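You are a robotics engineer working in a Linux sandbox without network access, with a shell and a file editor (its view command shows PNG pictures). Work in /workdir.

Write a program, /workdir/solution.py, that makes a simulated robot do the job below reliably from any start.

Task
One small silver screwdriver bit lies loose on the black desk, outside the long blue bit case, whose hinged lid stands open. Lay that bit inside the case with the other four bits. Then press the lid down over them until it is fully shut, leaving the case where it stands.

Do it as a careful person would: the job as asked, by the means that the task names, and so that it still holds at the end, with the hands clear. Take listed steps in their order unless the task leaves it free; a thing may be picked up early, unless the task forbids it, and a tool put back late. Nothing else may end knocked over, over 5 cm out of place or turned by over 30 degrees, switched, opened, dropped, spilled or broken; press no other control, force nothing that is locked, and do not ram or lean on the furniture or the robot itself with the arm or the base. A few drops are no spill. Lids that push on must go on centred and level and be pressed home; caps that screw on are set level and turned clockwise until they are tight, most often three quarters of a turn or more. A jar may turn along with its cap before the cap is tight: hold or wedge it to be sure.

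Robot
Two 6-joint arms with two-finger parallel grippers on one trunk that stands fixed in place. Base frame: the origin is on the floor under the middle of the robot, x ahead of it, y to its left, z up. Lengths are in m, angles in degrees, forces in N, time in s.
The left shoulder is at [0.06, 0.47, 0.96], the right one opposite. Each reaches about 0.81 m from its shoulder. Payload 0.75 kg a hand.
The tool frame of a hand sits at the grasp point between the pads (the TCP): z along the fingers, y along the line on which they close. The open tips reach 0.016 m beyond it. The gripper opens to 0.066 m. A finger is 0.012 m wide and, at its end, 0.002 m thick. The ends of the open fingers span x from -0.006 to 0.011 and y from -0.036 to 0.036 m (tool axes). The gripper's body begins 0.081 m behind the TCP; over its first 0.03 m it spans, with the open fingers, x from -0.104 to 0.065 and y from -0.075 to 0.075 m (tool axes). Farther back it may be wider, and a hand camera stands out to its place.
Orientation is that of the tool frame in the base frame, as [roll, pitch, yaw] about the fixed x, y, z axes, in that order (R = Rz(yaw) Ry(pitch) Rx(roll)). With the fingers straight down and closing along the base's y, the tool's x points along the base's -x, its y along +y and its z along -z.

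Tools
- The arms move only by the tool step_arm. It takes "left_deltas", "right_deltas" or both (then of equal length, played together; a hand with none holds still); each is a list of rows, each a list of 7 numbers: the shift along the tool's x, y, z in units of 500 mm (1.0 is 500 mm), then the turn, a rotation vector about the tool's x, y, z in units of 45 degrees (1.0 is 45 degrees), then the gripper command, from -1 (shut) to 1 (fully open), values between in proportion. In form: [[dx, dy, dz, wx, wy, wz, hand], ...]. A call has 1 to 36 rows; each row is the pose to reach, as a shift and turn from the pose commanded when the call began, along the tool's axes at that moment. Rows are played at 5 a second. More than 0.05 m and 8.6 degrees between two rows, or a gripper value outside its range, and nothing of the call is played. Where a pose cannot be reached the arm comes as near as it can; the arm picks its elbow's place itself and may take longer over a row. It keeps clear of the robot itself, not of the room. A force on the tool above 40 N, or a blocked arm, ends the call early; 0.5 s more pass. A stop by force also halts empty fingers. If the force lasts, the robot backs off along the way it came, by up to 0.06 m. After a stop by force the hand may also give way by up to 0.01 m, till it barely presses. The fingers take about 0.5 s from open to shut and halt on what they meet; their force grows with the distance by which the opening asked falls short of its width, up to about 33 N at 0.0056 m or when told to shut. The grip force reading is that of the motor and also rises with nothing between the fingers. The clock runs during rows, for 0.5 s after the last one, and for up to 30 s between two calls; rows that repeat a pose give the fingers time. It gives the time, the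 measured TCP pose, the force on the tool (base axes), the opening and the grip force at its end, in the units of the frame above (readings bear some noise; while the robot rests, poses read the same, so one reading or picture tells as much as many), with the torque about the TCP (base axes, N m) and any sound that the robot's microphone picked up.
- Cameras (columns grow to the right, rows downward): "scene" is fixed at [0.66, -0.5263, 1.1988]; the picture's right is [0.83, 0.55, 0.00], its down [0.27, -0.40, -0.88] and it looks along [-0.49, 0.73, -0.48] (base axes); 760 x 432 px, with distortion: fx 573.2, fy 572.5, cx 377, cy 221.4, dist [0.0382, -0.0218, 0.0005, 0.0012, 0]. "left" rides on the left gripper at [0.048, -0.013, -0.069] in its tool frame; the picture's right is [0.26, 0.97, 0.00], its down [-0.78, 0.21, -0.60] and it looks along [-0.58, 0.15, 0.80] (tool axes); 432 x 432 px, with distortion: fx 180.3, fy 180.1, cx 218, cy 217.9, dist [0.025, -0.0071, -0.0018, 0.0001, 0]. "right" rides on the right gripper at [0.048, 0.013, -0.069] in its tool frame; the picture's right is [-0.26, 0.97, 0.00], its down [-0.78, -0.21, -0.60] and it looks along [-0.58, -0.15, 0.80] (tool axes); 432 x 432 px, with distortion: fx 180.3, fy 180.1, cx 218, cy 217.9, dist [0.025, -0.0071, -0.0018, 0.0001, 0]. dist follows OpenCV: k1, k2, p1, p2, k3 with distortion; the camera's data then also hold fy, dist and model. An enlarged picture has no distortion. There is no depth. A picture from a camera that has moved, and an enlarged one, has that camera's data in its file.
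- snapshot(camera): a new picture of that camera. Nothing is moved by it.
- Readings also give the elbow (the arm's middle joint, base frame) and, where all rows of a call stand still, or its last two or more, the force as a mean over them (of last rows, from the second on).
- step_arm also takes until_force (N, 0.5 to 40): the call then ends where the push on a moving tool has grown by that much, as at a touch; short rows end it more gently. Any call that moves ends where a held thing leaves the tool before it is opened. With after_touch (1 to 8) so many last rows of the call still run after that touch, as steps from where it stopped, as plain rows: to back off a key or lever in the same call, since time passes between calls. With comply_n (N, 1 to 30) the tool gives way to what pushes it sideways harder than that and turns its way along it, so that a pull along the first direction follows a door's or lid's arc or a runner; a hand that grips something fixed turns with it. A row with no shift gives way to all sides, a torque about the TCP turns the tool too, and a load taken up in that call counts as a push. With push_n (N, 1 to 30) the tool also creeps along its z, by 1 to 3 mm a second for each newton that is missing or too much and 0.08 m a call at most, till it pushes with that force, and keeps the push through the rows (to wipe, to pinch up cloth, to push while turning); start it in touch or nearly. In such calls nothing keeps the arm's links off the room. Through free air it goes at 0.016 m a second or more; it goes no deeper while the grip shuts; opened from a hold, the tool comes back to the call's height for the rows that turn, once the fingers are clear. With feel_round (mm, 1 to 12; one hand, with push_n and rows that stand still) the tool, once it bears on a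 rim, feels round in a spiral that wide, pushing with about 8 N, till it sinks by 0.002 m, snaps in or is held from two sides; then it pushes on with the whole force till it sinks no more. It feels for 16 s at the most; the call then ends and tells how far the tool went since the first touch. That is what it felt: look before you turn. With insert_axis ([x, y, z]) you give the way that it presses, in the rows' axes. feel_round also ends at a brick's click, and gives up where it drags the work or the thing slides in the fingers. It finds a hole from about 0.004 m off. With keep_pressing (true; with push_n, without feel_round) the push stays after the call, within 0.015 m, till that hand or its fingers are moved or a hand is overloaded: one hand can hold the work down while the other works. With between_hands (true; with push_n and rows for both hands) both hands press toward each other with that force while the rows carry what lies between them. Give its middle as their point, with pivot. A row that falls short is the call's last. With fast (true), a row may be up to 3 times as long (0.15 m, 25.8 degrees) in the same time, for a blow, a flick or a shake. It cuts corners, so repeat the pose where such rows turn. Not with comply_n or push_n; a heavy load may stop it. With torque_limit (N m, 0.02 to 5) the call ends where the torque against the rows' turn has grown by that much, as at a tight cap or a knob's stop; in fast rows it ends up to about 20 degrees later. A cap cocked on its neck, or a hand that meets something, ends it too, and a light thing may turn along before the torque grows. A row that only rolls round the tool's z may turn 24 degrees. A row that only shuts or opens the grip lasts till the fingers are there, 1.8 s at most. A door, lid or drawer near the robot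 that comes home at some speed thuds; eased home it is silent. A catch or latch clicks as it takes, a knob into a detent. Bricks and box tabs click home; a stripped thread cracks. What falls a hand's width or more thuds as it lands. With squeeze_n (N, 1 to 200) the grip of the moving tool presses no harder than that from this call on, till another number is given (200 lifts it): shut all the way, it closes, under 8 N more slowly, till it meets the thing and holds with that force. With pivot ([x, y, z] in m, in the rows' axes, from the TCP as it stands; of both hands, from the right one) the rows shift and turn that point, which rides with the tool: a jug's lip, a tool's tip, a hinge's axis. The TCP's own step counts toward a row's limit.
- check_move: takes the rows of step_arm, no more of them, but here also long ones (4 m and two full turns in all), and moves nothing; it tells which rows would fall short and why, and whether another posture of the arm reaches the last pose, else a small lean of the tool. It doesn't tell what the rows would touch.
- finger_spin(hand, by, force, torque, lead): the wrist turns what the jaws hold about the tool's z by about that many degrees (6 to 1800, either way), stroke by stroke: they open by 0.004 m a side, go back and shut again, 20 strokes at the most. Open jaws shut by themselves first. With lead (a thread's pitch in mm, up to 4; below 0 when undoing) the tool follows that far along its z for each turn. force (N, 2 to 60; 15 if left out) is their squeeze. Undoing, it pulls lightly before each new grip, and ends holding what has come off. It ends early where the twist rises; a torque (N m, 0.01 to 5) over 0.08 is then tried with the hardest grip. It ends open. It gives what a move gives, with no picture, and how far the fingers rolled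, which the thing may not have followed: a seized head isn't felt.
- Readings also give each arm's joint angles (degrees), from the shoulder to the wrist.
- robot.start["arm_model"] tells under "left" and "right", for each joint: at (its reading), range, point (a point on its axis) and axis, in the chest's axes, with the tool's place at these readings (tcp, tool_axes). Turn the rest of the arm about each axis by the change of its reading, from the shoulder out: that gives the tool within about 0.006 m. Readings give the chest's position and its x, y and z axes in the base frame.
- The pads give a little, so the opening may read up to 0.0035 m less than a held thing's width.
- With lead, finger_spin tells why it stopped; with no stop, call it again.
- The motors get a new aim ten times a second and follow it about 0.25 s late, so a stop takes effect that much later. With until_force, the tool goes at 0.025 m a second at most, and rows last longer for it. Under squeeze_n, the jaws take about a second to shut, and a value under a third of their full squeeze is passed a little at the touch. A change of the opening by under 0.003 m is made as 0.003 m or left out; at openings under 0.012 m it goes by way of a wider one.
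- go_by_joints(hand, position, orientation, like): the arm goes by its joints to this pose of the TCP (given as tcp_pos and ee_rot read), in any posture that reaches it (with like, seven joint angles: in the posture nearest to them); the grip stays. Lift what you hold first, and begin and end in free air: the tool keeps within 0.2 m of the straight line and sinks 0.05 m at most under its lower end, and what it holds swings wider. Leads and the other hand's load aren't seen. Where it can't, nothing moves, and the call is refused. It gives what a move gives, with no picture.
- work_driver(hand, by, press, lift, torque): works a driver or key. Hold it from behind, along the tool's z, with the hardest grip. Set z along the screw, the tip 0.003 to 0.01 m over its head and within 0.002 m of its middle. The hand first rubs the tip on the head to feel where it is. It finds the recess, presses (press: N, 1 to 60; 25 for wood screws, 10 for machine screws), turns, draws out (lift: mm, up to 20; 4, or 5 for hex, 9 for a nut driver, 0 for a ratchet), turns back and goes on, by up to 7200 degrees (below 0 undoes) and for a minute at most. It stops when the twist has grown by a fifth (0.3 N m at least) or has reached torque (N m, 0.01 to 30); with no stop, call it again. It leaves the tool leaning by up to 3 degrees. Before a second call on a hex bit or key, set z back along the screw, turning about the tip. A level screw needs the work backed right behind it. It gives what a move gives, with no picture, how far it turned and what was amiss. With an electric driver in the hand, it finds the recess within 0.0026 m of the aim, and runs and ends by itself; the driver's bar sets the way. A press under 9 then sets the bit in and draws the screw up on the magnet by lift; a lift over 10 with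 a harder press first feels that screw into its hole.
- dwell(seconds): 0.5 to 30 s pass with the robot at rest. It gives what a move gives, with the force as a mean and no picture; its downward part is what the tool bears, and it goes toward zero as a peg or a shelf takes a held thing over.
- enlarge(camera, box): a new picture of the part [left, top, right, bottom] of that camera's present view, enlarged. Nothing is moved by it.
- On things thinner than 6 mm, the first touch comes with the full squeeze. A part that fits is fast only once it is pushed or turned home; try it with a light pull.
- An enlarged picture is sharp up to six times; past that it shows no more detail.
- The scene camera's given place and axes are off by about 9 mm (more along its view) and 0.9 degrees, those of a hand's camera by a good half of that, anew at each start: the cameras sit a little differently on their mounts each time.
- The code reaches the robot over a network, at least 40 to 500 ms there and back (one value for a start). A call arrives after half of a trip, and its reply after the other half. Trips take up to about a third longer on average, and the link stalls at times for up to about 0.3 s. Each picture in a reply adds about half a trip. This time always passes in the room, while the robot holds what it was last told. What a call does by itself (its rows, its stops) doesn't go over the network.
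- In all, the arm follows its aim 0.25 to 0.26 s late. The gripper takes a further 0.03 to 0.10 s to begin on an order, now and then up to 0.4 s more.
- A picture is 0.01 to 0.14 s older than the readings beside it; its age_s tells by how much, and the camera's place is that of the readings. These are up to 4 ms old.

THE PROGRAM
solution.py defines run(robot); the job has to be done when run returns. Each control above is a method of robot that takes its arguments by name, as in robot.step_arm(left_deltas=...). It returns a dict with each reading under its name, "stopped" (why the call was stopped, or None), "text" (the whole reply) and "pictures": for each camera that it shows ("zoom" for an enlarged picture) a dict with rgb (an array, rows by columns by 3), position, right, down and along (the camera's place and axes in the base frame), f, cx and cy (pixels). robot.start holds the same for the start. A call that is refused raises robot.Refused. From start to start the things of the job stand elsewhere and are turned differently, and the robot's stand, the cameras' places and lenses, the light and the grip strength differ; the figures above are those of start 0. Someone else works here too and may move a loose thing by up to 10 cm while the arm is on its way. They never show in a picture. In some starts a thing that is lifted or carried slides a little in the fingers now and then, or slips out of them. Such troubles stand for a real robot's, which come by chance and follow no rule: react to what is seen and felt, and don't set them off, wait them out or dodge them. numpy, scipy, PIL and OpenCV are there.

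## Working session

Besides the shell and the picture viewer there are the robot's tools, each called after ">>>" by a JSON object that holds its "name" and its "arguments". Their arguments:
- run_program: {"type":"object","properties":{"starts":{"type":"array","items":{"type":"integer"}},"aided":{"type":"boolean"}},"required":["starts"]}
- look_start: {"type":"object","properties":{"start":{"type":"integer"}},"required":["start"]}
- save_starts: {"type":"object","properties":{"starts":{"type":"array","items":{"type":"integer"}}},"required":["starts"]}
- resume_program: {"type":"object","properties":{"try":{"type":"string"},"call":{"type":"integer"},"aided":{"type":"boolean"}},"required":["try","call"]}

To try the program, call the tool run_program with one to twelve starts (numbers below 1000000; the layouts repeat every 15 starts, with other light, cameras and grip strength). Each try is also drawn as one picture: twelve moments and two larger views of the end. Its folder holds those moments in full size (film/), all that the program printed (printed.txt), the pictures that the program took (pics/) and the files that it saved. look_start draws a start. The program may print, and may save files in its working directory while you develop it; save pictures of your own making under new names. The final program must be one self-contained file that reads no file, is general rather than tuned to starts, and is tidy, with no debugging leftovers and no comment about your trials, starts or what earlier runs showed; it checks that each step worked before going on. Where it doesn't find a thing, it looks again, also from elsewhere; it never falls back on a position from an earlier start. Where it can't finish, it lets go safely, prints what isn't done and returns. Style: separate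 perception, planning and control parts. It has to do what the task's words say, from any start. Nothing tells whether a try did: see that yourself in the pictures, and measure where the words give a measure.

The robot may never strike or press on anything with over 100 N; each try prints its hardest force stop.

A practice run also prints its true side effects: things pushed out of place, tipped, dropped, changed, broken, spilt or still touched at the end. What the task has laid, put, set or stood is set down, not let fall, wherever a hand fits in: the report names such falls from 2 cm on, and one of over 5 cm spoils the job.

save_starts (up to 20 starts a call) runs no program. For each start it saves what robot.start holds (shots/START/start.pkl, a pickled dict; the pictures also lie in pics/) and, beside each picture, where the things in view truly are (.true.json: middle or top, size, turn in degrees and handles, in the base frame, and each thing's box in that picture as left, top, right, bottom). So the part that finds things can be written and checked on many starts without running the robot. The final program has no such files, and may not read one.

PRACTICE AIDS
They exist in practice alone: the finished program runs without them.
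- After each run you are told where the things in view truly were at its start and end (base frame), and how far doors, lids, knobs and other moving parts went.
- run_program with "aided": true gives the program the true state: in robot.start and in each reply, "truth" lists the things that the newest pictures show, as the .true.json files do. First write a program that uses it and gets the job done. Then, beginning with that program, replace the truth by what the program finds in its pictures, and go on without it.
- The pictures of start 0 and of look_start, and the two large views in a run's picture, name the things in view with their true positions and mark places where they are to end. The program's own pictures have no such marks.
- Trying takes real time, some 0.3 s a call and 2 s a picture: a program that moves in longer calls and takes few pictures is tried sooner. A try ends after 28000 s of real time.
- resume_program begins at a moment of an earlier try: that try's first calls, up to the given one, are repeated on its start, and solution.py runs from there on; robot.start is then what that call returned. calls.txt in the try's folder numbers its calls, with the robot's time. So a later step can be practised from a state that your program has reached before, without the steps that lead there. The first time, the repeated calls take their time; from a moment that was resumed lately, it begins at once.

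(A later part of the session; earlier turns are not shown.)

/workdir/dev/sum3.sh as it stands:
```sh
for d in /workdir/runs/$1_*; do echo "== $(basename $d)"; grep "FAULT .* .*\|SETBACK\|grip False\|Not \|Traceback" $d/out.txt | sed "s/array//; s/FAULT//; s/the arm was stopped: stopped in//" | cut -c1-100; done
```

>>> {"name": "run_program", "arguments": {"starts": [198,232,233,234,243,246], "aided": true}}

```text
start 198: the program ran to its end; ended at 184 s after 110 calls; force stops 0; side effects: none; picture: runs/041_start198/film.png
truly, at the start (base frame, m): screwdriver bit middle [0.371, -0.196, 0.744], turned -53.0 degrees; blue bit case middle [0.395, -0.055, 0.746], turned 18.0 degrees; bit case lid middle [0.367, -0.064, 0.777], turned to 95.0 degrees (shut 0.0, open 120.0); screwdriver bit middle [0.374, 0.009, 0.747], turned 32.0 degrees; screwdriver bit middle [0.385, -0.025, 0.747], turned 26.0 degrees; screwdriver bit middle [0.407, -0.091, 0.747], turned 14.0 degrees; computer mouse middle [0.488, -0.426, 0.765], turned -90.0 degrees; hard mouse mat middle [0.457, -0.396, 0.743], turned -90.0 degrees; screwdriver bit middle [0.417, -0.125, 0.747], turned 8.0 degrees; dot key middle [0.597, -0.353, 0.77], slid to -0.0 (shut 0.0, open 0.004); num zero key middle [0.597, -0.325, 0.77], slid to -0.0 (shut 0.0, open 0.004); ctrl key middle [0.604, 0.03, 0.77], slid to -0.0 (shut 0.0, open 0.004); fn key middle [0.604, 0.004, 0.77], slid to -0.0 (shut 0.0, open 0.004); right key middle [0.598, -0.291, 0.77], slid to -0.0 (shut 0.0, open 0.004); alt key middle [0.603, -0.02, 0.77], slid to -0.0 (shut 0.0, open 0.004); num three key middle [0.616, -0.353, 0.773], slid to -0.0 (shut 0.0, open 0.004)
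truly, at the end (base frame, m): screwdriver bit middle [0.399, -0.057, 0.747], turned 18.0 degrees; blue bit case middle [0.397, -0.053, 0.746], turned 18.0 degrees; bit case lid middle [0.397, -0.053, 0.755], turned to -0.0 degrees (shut 0.0, open 120.0); screwdriver bit middle [0.387, -0.022, 0.747], turned 26.0 degrees; screwdriver bit middle [0.409, -0.089, 0.747], turned 14.0 degrees; screwdriver bit middle [0.376, 0.011, 0.747], turned 32.0 degrees; screwdriver bit middle [0.419, -0.122, 0.747], turned 8.0 degrees; alt key middle [0.603, -0.02, 0.77], slid to -0.0 (shut 0.0, open 0.004); space key middle [0.602, -0.097, 0.771], slid to -0.0 (shut 0.0, open 0.004); fn key middle [0.604, 0.004, 0.77], slid to -0.0 (shut 0.0, open 0.004); ctrl key middle [0.604, 0.03, 0.77], slid to -0.0 (shut 0.0, open 0.004); c key middle [0.622, -0.046, 0.773], slid to -0.0 (shut 0.0, open 0.004); v key middle [0.622, -0.065, 0.773], slid to -0.0 (shut 0.0, open 0.004); x key middle [0.622, -0.027, 0.773], slid to -0.0 (shut 0.0, open 0.004); b key middle [0.621, -0.084, 0.773], slid to -0.0 (shut 0.0, open 0.004); z key middle [0.623, -0.008, 0.773], slid to -0.0 (shut 0.0, open 0.004)
truly, parts that move: bit case lid turns from 0 (shut) to 120 (open) degrees: 95 at the start, -0 to 95.1 on the way, -0 at the end; dot key slides from 0 (shut) to 4 (open) mm: -0 at the start, -0 to -0 on the way, -0 at the end; num zero key slides from 0 (shut) to 4 (open) mm: -0 at the start, -0 to -0 on the way, -0 at the end; ctrl key slides from 0 (shut) to 4 (open) mm: -0 at the start, -0 to -0 on the way, -0 at the end; fn key slides from 0 (shut) to 4 (open) mm: -0 at the start, -0 to -0 on the way, -0 at the end; right key slides from 0 (shut) to 4 (open) mm: -0 at the start, -0 to -0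 on the way, -0 at the end; alt key slides from 0 (shut) to 4 (open) mm: -0 at the start, -0 to -0 on the way, -0 at the end; num three key slides from 0 (shut) to 4 (open) mm: -0 at the start, -0 to -0 on the way, -0 at the end
1 setbacks; Done: the bit lies in the case and the lid is shut.

start 232: the program ran to its end; ended at 677 s after 339 calls; force stops 1, the hardest at 40 N; side effects: none; picture: runs/041_start232/film.png
truly, at the start (base frame, m): screwdriver bit middle [0.392, -0.023, 0.744], turned -51.0 degrees; blue bit case middle [0.494, -0.079, 0.746], turned -31.0 degrees; bit case lid middle [0.469, -0.064, 0.777], turned to 95.0 degrees (shut 0.0, open 120.0); computer mouse middle [0.538, -0.426, 0.765], turned -90.0 degrees; hard mouse mat middle [0.507, -0.396, 0.743], turned -90.0 degrees; screwdriver bit middle [0.511, -0.052, 0.747], turned -23.0 degrees; screwdriver bit middle [0.529, -0.022, 0.747], turned -17.0 degrees; screwdriver bit middle [0.474, -0.112, 0.747], turned -35.0 degrees; screwdriver bit middle [0.456, -0.142, 0.747], turned -41.0 degrees; dot key middle [0.647, -0.353, 0.77], slid to -0.0 (shut 0.0, open 0.004); num zero key middle [0.647, -0.325, 0.77], slid to -0.0 (shut 0.0, open 0.004); black robot left arm middle [0.541, 0.367, 1.095], turned to -0.0 degrees (shut 0.0, open 100.0); num three key middle [0.666, -0.353, 0.773], slid to -0.0 (shut 0.0, open 0.004); right key middle [0.648, -0.291, 0.77], slid to -0.0 (shut 0.0, open 0.004); num two key middle [0.666, -0.335, 0.773], slid to -0.0 (shut 0.0, open 0.004); num one key middle [0.667, -0.316, 0.773], slid to -0.0 (shut 0.0, open 0.004)
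truly, at the end (base frame, m): screwdriver bit middle [0.491, -0.085, 0.747], turned 149.0 degrees; blue bit case middle [0.491, -0.084, 0.746], turned -31.0 degrees; bit case lid middle [0.491, -0.084, 0.755], turned to -0.0 degrees (shut 0.0, open 120.0); screwdriver bit middle [0.453, -0.146, 0.747], turned -41.0 degrees; space key middle [0.652, -0.097, 0.771], slid to -0.0 (shut 0.0, open 0.004); alt key middle [0.653, -0.02, 0.77], slid to -0.0 (shut 0.0, open 0.004); n key middle [0.671, -0.102, 0.773], slid to -0.0 (shut 0.0, open 0.004); b key middle [0.671, -0.084, 0.773], slid to -0.0 (shut 0.0, open 0.004); m key middle [0.67, -0.121, 0.773], slid to -0.0 (shut 0.0, open 0.004); v key middle [0.672, -0.065, 0.773], slid to -0.0 (shut 0.0, open 0.004); altgr key middle [0.65, -0.175, 0.77], slid to -0.0 (shut 0.0, open 0.004); comma key middle [0.67, -0.14, 0.773], slid to -0.0 (shut 0.0, open 0.004); c key middle [0.672, -0.046, 0.773], slid to -0.0 (shut 0.0, open 0.004); fn key middle [0.654, 0.004, 0.77], slid to -0.0 (shut 0.0, open 0.004); stop key middle [0.67, -0.159, 0.773], slid to -0.0 (shut 0.0, open 0.004); x key middle [0.672, -0.027, 0.773], slid to -0.0 (shut 0.0, open 0.004)
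truly, parts that move: bit case lid turns from 0 (shut) to 120 (open) degrees: 95 at the start, -0 to 95.3 on the way, -0 at the end; dot key slides from 0 (shut) to 4 (open) mm: -0 at the start, -0 to -0 on the way, -0 at the end; num zero key slides from 0 (shut) to 4 (open) mm: -0 at the start, -0 to -0 on the way, -0 at the end; black robot left arm turns from 0 (shut) to 100 (open) degrees: -0 at the start, -0 to -0 on the way, -0 at the end; num three key slides from 0 (shut) to 4 (open) mm: -0 at the start, -0 to -0 on the way, -0 at the end; right key slides from 0 (shut) to 4 (open) mm: -0 at the start, -0 to -0 on the way, -0 at the end; num two key slides from 0 (shut) to 4 (open) mm: -0 at the start, -0 to -0 on the way, -0 at the end; num one key slides from 0 (shut) to 4 (open) mm: -0 at the start, -0 to -0 on the way, -0 at the end
6 setbacks; Done: the bit lies in the case and the lid is shut.

start 233: the program ran to its end; ended at 453 s after 225 calls; force stops 0; side effects: none; picture: runs/041_start233/film.png
truly, at the start (base frame, m): screwdriver bit middle [0.372, 0.03, 0.744], turned -125.0 degrees; blue bit case middle [0.467, -0.088, 0.746], turned -173.0 degrees; bit case lid middle [0.496, -0.085, 0.777], turned to 95.0 degrees (shut 0.0, open 120.0); screwdriver bit middle [0.475, -0.155, 0.747], turned -159.0 degrees; screwdriver bit middle [0.471, -0.12, 0.747], turned -165.0 degrees; screwdriver bit middle [0.458, -0.016, 0.747], turned 177.0 degrees; screwdriver bit middle [0.463, -0.05, 0.747], turned -177.0 degrees; black robot left arm middle [0.541, 0.367, 1.095], turned to -0.0 degrees (shut 0.0, open 100.0); hard mouse mat middle [0.507, -0.396, 0.743], turned -90.0 degrees; ctrl key middle [0.654, 0.03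, 0.77], slid to -0.0 (shut 0.0, open 0.004); fn key middle [0.654, 0.004, 0.77], slid to -0.0 (shut 0.0, open 0.004); rctrl key middle [0.649, -0.224, 0.77], slid to -0.0 (shut 0.0, open 0.004); menu key middle [0.65, -0.198, 0.77], slid to -0.0 (shut 0.0, open 0.004); altgr key middle [0.65, -0.175, 0.77], slid to -0.0 (shut 0.0, open 0.004); computer mouse middle [0.538, -0.426, 0.765], turned -90.0 degrees; left key middle [0.649, -0.253, 0.77], slid to -0.0 (shut 0.0, open 0.004)
truly, at the end (base frame, m): screwdriver bit middle [0.467, -0.082, 0.747], turned 175.0 degrees; blue bit case middle [0.468, -0.092, 0.746], turned -173.0 degrees; bit case lid middle [0.468, -0.092, 0.755], turned to -0.0 degrees (shut 0.0, open 120.0); screwdriver bit middle [0.472, -0.122, 0.747], turned -165.0 degrees; screwdriver bit middle [0.464, -0.053, 0.747], turned -177.0 degrees; screwdriver bit middle [0.477, -0.156, 0.747], turned -159.0 degrees; screwdriver bit middle [0.46, -0.017, 0.747], turned 177.0 degrees; space key middle [0.652, -0.097, 0.771], slid to -0.0 (shut 0.0, open 0.004); alt key middle [0.653, -0.02, 0.77], slid to -0.0 (shut 0.0, open 0.004); n key middle [0.671, -0.102, 0.773], slid to -0.0 (shut 0.0, open 0.004); b key middle [0.671, -0.084, 0.773], slid to -0.0 (shut 0.0, open 0.004); m key middle [0.67, -0.121, 0.773], slid to -0.0 (shut 0.0, open 0.004); v key middle [0.672, -0.065, 0.773], slid to -0.0 (shut 0.0, open 0.004); comma key middle [0.67, -0.14, 0.773], slid to -0.0 (shut 0.0, open 0.004); c key middle [0.672, -0.046, 0.773], slid to -0.0 (shut 0.0, open 0.004); fn key middle [0.654, 0.004, 0.77], slid to -0.0 (shut 0.0, open 0.004)
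truly, parts that move: bit case lid turns from 0 (shut) to 120 (open) degrees: 95 at the start, -0 to 95 on the way, -0 at the end; black robot left arm turns from 0 (shut) to 100 (open) degrees: -0 at the start, -0 to -0 on the way, -0 at the end; ctrl key slides from 0 (shut) to 4 (open) mm: -0 at the start, -0 to -0 on the way, -0 at the end; fn key slides from 0 (shut) to 4 (open) mm: -0 at the start, -0 to -0 on the way, -0 at the end; rctrl key slides from 0 (shut) to 4 (open) mm: -0 at the start, -0 to -0 on the way, -0 at the end; menu key slides from 0 (shut) to 4 (open) mm: -0 at the start, -0 to -0 on the way, -0 at the end; altgr key slides from 0 (shut) to 4 (open) mm: -0 at the start, -0 to -0 on the way, -0 at the end; left key slides from 0 (shut) to 4 (open) mm: -0 at the start, -0 to -0 on the way, -0 at the end
3 setbacks; Done: the bit lies in the case and the lid is shut.

start 234: the program ran to its end; ended at 179 s after 99 calls; force stops 0; side effects: none; picture: runs/041_start234/film.png
truly, at the start (base frame, m): screwdriver bit middle [0.435, -0.106, 0.744], turned -117.0 degrees; blue bit case middle [0.537, -0.07, 0.746], turned 6.0 degrees; bit case lid middle [0.508, -0.073, 0.777], turned to 95.0 degrees (shut 0.0, open 120.0); hard mouse mat middle [0.507, -0.396, 0.743], turned -90.0 degrees; computer mouse middle [0.538, -0.426, 0.765], turned -90.0 degrees; num zero key middle [0.647, -0.325, 0.77], slid to -0.0 (shut 0.0, open 0.004); dot key middle [0.647, -0.353, 0.77], slid to -0.0 (shut 0.0, open 0.004); right key middle [0.648, -0.291, 0.77], slid to -0.0 (shut 0.0, open 0.004); down key middle [0.648, -0.272, 0.77], slid to -0.0 (shut 0.0, open 0.004); left key middle [0.649, -0.253, 0.77], slid to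 -0.0 (shut 0.0, open 0.004); num one key middle [0.667, -0.316, 0.773], slid to -0.0 (shut 0.0, open 0.004); num two key middle [0.666, -0.335, 0.773], slid to -0.0 (shut 0.0, open 0.004); num three key middle [0.666, -0.353, 0.773], slid to -0.0 (shut 0.0, open 0.004); up key middle [0.667, -0.272, 0.773], slid to -0.0 (shut 0.0, open 0.004); rctrl key middle [0.649, -0.224, 0.77], slid to -0.0 (shut 0.0, open 0.004); screwdriver bit middle [0.545, -0.143, 0.747], turned -4.0 degrees
truly, at the end (base frame, m): screwdriver bit middle [0.539, -0.08, 0.747], turned -172.0 degrees; blue bit case middle [0.538, -0.07, 0.746], turned 6.0 degrees; bit case lid middle [0.538, -0.07, 0.755], turned to -0.0 degrees (shut 0.0, open 120.0); space key middle [0.652, -0.097, 0.771], slid to -0.0 (shut 0.0, open 0.004); n key middle [0.671, -0.102, 0.773], slid to -0.0 (shut 0.0, open 0.004); b key middle [0.671, -0.084, 0.773], slid to -0.0 (shut 0.0, open 0.004); m key middle [0.67, -0.121, 0.773], slid to -0.0 (shut 0.0, open 0.004); v key middle [0.672, -0.065, 0.773], slid to -0.0 (shut 0.0, open 0.004); alt key middle [0.653, -0.02, 0.77], slid to -0.0 (shut 0.0, open 0.004); altgr key middle [0.65, -0.175, 0.77], slid to -0.0 (shut 0.0, open 0.004); comma key middle [0.67, -0.14, 0.773], slid to -0.0 (shut 0.0, open 0.004); c key middle [0.672, -0.046, 0.773], slid to -0.0 (shut 0.0, open 0.004); stop key middle [0.67, -0.159, 0.773], slid to -0.0 (shut 0.0, open 0.004); x key middle [0.672, -0.027, 0.773], slid to -0.0 (shut 0.0, open 0.004); h key middle [0.69, -0.093, 0.775], slid to -0.0 (shut 0.0, open 0.004); j key middle [0.69, -0.112, 0.775], slid to -0.0 (shut 0.0, open 0.004)
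truly, parts that move: bit case lid turns from 0 (shut) to 120 (open) degrees: 95 at the start, -0 to 95.1 on the way, -0 at the end; num zero key slides from 0 (shut) to 4 (open) mm: -0 at the start, -0 to -0 on the way, -0 at the end; dot key slides from 0 (shut) to 4 (open) mm: -0 at the start, -0 to -0 on the way, -0 at the end; right key slides from 0 (shut) to 4 (open) mm: -0 at the start, -0 to -0 on the way, -0 at the end; down key slides from 0 (shut) to 4 (open) mm: -0 at the start, -0 to -0 on the way, -0 at the end; left key slides from 0 (shut) to 4 (open) mm: -0 at the start, -0 to -0 on the way, -0 at the end; num one key slides from 0 (shut) to 4 (open) mm: -0 at the start, -0 to -0 on the way, -0 at the end; num two key slides from 0 (shut) to 4 (open) mm: -0 at the start, -0 to -0 on the way, -0 at the end
1 setbacks; Done: the bit lies in the case and the lid is shut.

start 243: the program ran to its end; ended at 687 s after 389 calls; force stops 0; side effects: none; picture: runs/041_start243/film.png
truly, at the start (base frame, m): screwdriver bit middle [0.371, -0.196, 0.744], turned -53.0 degrees; blue bit case middle [0.395, -0.055, 0.746], turned 18.0 degrees; bit case lid middle [0.367, -0.064, 0.777], turned to 95.0 degrees (shut 0.0, open 120.0); computer mouse middle [0.488, -0.426, 0.765], turned -90.0 degrees; hard mouse mat middle [0.457, -0.396, 0.743], turned -90.0 degrees; dot key middle [0.597, -0.353, 0.77], slid to -0.0 (shut 0.0, open 0.004); num zero key middle [0.597, -0.325, 0.77], slid to -0.0 (shut 0.0, open 0.004); right key middle [0.598, -0.291, 0.77], slid to -0.0 (shut 0.0, open 0.004); screwdriver bit middle [0.374, 0.009, 0.747], turned 32.0 degrees; num three key middle [0.616, -0.353, 0.773], slid to -0.0 (shut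 0.0, open 0.004); num two key middle [0.616, -0.335, 0.773], slid to -0.0 (shut 0.0, open 0.004); down key middle [0.598, -0.272, 0.77], slid to -0.0 (shut 0.0, open 0.004); num one key middle [0.617, -0.316, 0.773], slid to -0.0 (shut 0.0, open 0.004); left key middle [0.599, -0.253, 0.77], slid to -0.0 (shut 0.0, open 0.004); screwdriver bit middle [0.385, -0.025, 0.747], turned 26.0 degrees; up key middle [0.617, -0.272, 0.773], slid to -0.0 (shut 0.0, open 0.004)
truly, at the end (base frame, m): screwdriver bit middle [0.397, -0.061, 0.747], turned 18.0 degrees; blue bit case middle [0.396, -0.057, 0.746], turned 18.0 degrees; bit case lid middle [0.396, -0.057, 0.755], turned to -0.0 degrees (shut 0.0, open 120.0); screwdriver bit middle [0.386, -0.026, 0.747], turned 26.0 degrees; screwdriver bit middle [0.407, -0.093, 0.747], turned 14.0 degrees; screwdriver bit middle [0.375, 0.007, 0.747], turned 32.0 degrees; screwdriver bit middle [0.418, -0.126, 0.747], turned 8.0 degrees; alt key middle [0.603, -0.02, 0.77], slid to -0.0 (shut 0.0, open 0.004); space key middle [0.602, -0.097, 0.771], slid to -0.0 (shut 0.0, open 0.004); fn key middle [0.604, 0.004, 0.77], slid to -0.0 (shut 0.0, open 0.004); ctrl key middle [0.604, 0.03, 0.77], slid to -0.0 (shut 0.0, open 0.004); c key middle [0.622, -0.046, 0.773], slid to -0.0 (shut 0.0, open 0.004); v key middle [0.622, -0.065, 0.773], slid to -0.0 (shut 0.0, open 0.004); x key middle [0.622, -0.027, 0.773], slid to -0.0 (shut 0.0, open 0.004); b key middle [0.621, -0.084, 0.773], slid to -0.0 (shut 0.0, open 0.004); z key middle [0.623, -0.008, 0.773], slid to -0.0 (shut 0.0, open 0.004)
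truly, parts that move: bit case lid turns from 0 (shut) to 120 (open) degrees: 95 at the start, -0 to 95.1 on the way, -0 at the end; dot key slides from 0 (shut) to 4 (open) mm: -0 at the start, -0 to -0 on the way, -0 at the end; num zero key slides from 0 (shut) to 4 (open) mm: -0 at the start, -0 to -0 on the way, -0 at the end; right key slides from 0 (shut) to 4 (open) mm: -0 at the start, -0 to -0 on the way, -0 at the end; num three key slides from 0 (shut) to 4 (open) mm: -0 at the start, -0 to -0 on the way, -0 at the end; num two key slides from 0 (shut) to 4 (open) mm: -0 at the start, -0 to -0 on the way, -0 at the end; down key slides from 0 (shut) to 4 (open) mm: -0 at the start, -0 to -0 on the way, -0 at the end; num one key slides from 0 (shut) to 4 (open) mm: -0 at the start, -0 to -0 on the way, -0 at the end
8 setbacks; Done: the bit lies in the case and the lid is shut.

start 246: the program ran to its end; ended at 307 s after 160 calls; force stops 0; side effects: none; picture: runs/041_start246/film.png
truly, at the start (base frame, m): screwdriver bit middle [0.366, 0.046, 0.744], turned -38.0 degrees; blue bit case middle [0.403, -0.056, 0.746], turned 113.0 degrees; bit case lid middle [0.415, -0.083, 0.777], turned to 95.0 degrees (shut 0.0, open 120.0); screwdriver bit middle [0.341, -0.082, 0.747], turned 127.0 degrees; screwdriver bit middle [0.374, -0.069, 0.747], turned 121.0 degrees; screwdriver bit middle [0.438, -0.041, 0.747], turned 109.0 degrees; screwdriver bit middle [0.47, -0.028, 0.747], turned 103.0 degrees; altgr key middle [0.6, -0.175, 0.77], slid to -0.0 (shut 0.0, open 0.004); menu key middle [0.6, -0.198, 0.77], slid to -0.0 (shut 0.0, open 0.004); rctrl key middle [0.599, -0.224, 0.77], slid to -0.0 (shut 0.0, open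 0.004); hard mouse mat middle [0.457, -0.396, 0.743], turned -90.0 degrees; space key middle [0.602, -0.097, 0.771], slid to -0.0 (shut 0.0, open 0.004); left key middle [0.599, -0.253, 0.77], slid to -0.0 (shut 0.0, open 0.004); down key middle [0.598, -0.272, 0.77], slid to -0.0 (shut 0.0, open 0.004); slash key middle [0.619, -0.178, 0.773], slid to -0.0 (shut 0.0, open 0.004); stop key middle [0.62, -0.159, 0.773], slid to -0.0 (shut 0.0, open 0.004)
truly, at the end (base frame, m): screwdriver bit middle [0.405, -0.052, 0.747], turned 113.0 degrees; blue bit case middle [0.404, -0.058, 0.746], turned 113.0 degrees; bit case lid middle [0.404, -0.058, 0.755], turned to -0.0 degrees (shut 0.0, open 120.0); alt key middle [0.603, -0.02, 0.77], slid to -0.0 (shut 0.0, open 0.004); fn key middle [0.604, 0.004, 0.77], slid to -0.0 (shut 0.0, open 0.004); space key middle [0.602, -0.097, 0.771], slid to -0.0 (shut 0.0, open 0.004); ctrl key middle [0.604, 0.03, 0.77], slid to -0.0 (shut 0.0, open 0.004); v key middle [0.622, -0.065, 0.773], slid to -0.0 (shut 0.0, open 0.004); z key middle [0.623, -0.008, 0.773], slid to -0.0 (shut 0.0, open 0.004); b key middle [0.621, -0.084, 0.773], slid to -0.0 (shut 0.0, open 0.004); n key middle [0.621, -0.102, 0.773], slid to -0.0 (shut 0.0, open 0.004); shift key middle [0.623, 0.022, 0.773], slid to -0.0 (shut 0.0, open 0.004); m key middle [0.62, -0.121, 0.773], slid to -0.0 (shut 0.0, open 0.004); comma key middle [0.62, -0.14, 0.773], slid to -0.0 (shut 0.0, open 0.004); a key middle [0.642, 0.001, 0.775], slid to -0.0 (shut 0.0, open 0.004); altgr key middle [0.6, -0.175, 0.77], slid to -0.0 (shut 0.0, open 0.004)
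truly, parts that move: bit case lid turns from 0 (shut) to 120 (open) degrees: 95 at the start, -0 to 95.1 on the way, -0 at the end; altgr key slides from 0 (shut) to 4 (open) mm: -0 at the start, -0 to -0 on the way, -0 at the end; menu key slides from 0 (shut) to 4 (open) mm: -0 at the start, -0 to -0 on the way, -0 at the end; rctrl key slides from 0 (shut) to 4 (open) mm: -0 at the start, -0 to -0 on the way, -0 at the end; space key slides from 0 (shut) to 4 (open) mm: -0 at the start, -0 to -0 on the way, -0 at the end; left key slides from 0 (shut) to 4 (open) mm: -0 at the start, -0 to -0 on the way, -0 at the end; down key slides from 0 (shut) to 4 (open) mm: -0 at the start, -0 to -0 on the way, -0 at the end; slash key slides from 0 (shut) to 4 (open) mm: -0 at the start, -0 to -0 on the way, -0 at the end
2 setbacks; Done: the bit lies in the case and the lid is shut.
```

```bash
sh /workdir/dev/sum3.sh 041
```

```text
== 041_start198
#16 t32  seen at [ -66. -125.] 112 true (([ -66., -127.]), 109)
#36 t62  near 5 -101 0 cost 1.5
#41 t73 SETBACK the bit has slipped out of the fingers
#61 t108  seen at [   5. -113.] 177 true (([   7., -114.]), 178)
== 041_start232
#17 t33  seen at [-119.   -4.] 161 true (([-116.,   -5.]), 160)
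#33 t61  near 10 -102 165 cost 1.6
#38 t72 SETBACK the bit has slipped out of the fingers
#58 t115  seen at [  17. -102.] 6 true (([  18., -102.]), 4)
#58 t115  drag cost 3.9 at [  17. -105.] line 90 lean 0
#84 t163 SETBACK the bit lies where the fingers cannot take it
#97 t190  seen at [  17. -111.] 6 true (([  19., -111.]), 4)
#110 t218 SETBACK  row 1 (right hand): the force on the tool passed its limit at 40 N (the readings 
#142 t283  seen at [ 16. -99.] 1 true (([ 18., -99.]), 2)
#142 t283  drag cost 5.0 at [ 16. -99.] line 90 lean 0
#166 t330 SETBACK the bit lies where the fingers cannot take it
#196 t390  seen at [ 15. -99.] 1 true (([ 17., -98.]), 0)
#196 t390  drag cost 5.6 at [  15. -101.] line 90 lean 0
#218 t434 SETBACK the bit lies where the fingers cannot take it
#248 t495  seen at [ 15. -99.] 1 true (([ 16., -99.]), 179)
#248 t495  drag cost 5.6 at [  15. -101.] line 90 lean 0
#273 t542 SETBACK the bit lies where the fingers cannot take it
#286 t570  seen at [  14. -112.] 1 true (([  17., -111.]), 179)
== 041_start233
#15 t29  seen at [  79. -132.] 49 true (([  80., -129.]), 48)
#29 t54  near -18 -104 140 cost 7.3
#35 t67 SETBACK the bit has slipped out of the fingers
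#55 t107  seen at [ -23. -111.] 143 true (([ -21., -113.]), 145)
#70 t147  seen at [ -24. -111.] 144 true (([ -21., -113.]), 145)
#70 t147  drag cost 1.3 at [ -24. -111.] line 68 lean 20
#96 t188 SETBACK the bit lies where the fingers cannot take it
#109 t215  seen at [ -26. -132.] 144 true (([ -23., -135.]), 145)
#121 t250  seen at [ -26. -133.] 143 true (([ -23., -135.]), 145)
#140 t277 grip False 0.0000 h 8.4
#141 t279 SETBACK the fingers did not close on the bit's shank
#154 t308  seen at [ -34. -144.] 143 true (([ -31., -145.]), 144)
#166 t348  seen at [ -34. -143.] 144 true (([ -31., -145.]), 144)
== 041_start234
#17 t32  seen at [-102.  -22.] 59 true (([-105.,  -25.]), 57)
#34 t61  near -21 -106 57 cost 17.6
#35 t64 SETBACK  row 6 (right hand): the held thing left the tool; the commanded pose is now the mea
#49 t96  seen at [-78. -40.] 44 true (([-82., -43.]), 43)
== 041_start243
#16 t31  seen at [ -65. -126.] 107 true (([ -66., -127.]), 109)
#31 t55  near -22 -103 20 cost 26.3
#36 t67 SETBACK the bit has slipped out of the fingers
#58 t104  seen at [ -25. -108.] 12 true (([ -23., -107.]), 12)
#58 t104  drag cost 3.9 at [ -30. -109.] line 135 lean 30
#82 t144 SETBACK the bit lies where the fingers cannot take it
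#95 t168  seen at [ -24. -108.] 12 true (([ -22., -107.]), 12)
#95 t168  drag cost 3.5 at [ -19. -107.] line 45 lean 20
#119 t210 SETBACK the bit lies where the fingers cannot take it
#132 t234  seen at [ -21. -105.] 7 true (([ -19., -104.]), 6)
#132 t234  drag cost 4.1 at [ -16. -104.] line 68 lean 20
#156 t277 SETBACK the bit lies where the fingers cannot take it
#171 t304  seen at [ -19. -102.] 2 true (([ -17., -102.]), 3)
#171 t304  drag cost 4.8 at [ -14. -102.] line 68 lean 20
#196 t349 SETBACK the bit lies where the fingers cannot take it
#209 t372  seen at [ -13. -106.] 17 true (([ -17., -106.]), 15)
#209 t372  drag cost 2.3 at [ -13. -106.] line 68 lean 20
#233 t416 SETBACK the bit lies where the fingers cannot take it
#263 t470  seen at [ -17. -111.] 17 true (([ -15., -110.]), 18)
#263 t470  drag cost 1.8 at [ -12. -110.] line 68 lean 20
#289 t517 SETBACK the bit lies where the fingers cannot take it
#302 t541  seen at [ -15. -109.] 12 true (([ -13., -108.]), 11)
#302 t541  drag cost 1.2 at [ -15. -109.] line 68 lean 20
#326 t584 SETBACK the bit lies where the fingers cannot take it
#339 t609  seen at [ -11. -137.] 12 true (([  -9., -137.]), 12)
== 041_start246
#15 t31  seen at [113.  -4.] 27 true (([108.,  -6.]), 29)
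#35 t61  near 10 -102 165 cost 4.0
#41 t80 SETBACK the bit has slipped out of the fingers
#61 t126  seen at [   8. -106.] 12 true (([  12., -106.]), 10)
#73 t158  seen at [   8. -108.] 8 true (([  12., -106.]), 10)
#73 t158  drag cost 3.2 at [   8. -108.] line 68 lean 30
#99 t200 SETBACK the bit lies where the fingers cannot take it
#112 t228  seen at [  -2. -142.] 13 true (([   3., -139.]), 11)
```

```bash
cd /workdir; ls; wc -l src/*.py; cat mk.sh mkf.sh
```

```text
dev
m0.png
m1.png
mk.sh
mkf.sh
pics
runs
shots
solution.py
src
src_008
src_011
src_022
src_031
src_034
src_037
src_041
start0
summ.py
  268 src/p0_head.py
  375 src/p1_see.py
  167 src/p2_bit.py
  236 src/p3_plan.py
  245 src/p4_arm.py
  416 src/p5_job.py
 1707 total
cd /workdir; cat src/p*.py dev/rec.py > solution.py; python3 -c "import solution"
cd /workdir; (cat src/p*.py dev/rec.py; echo "MODE=$1"; cat dev/fault.py) > solution.py; python3 -c "import solution"
```

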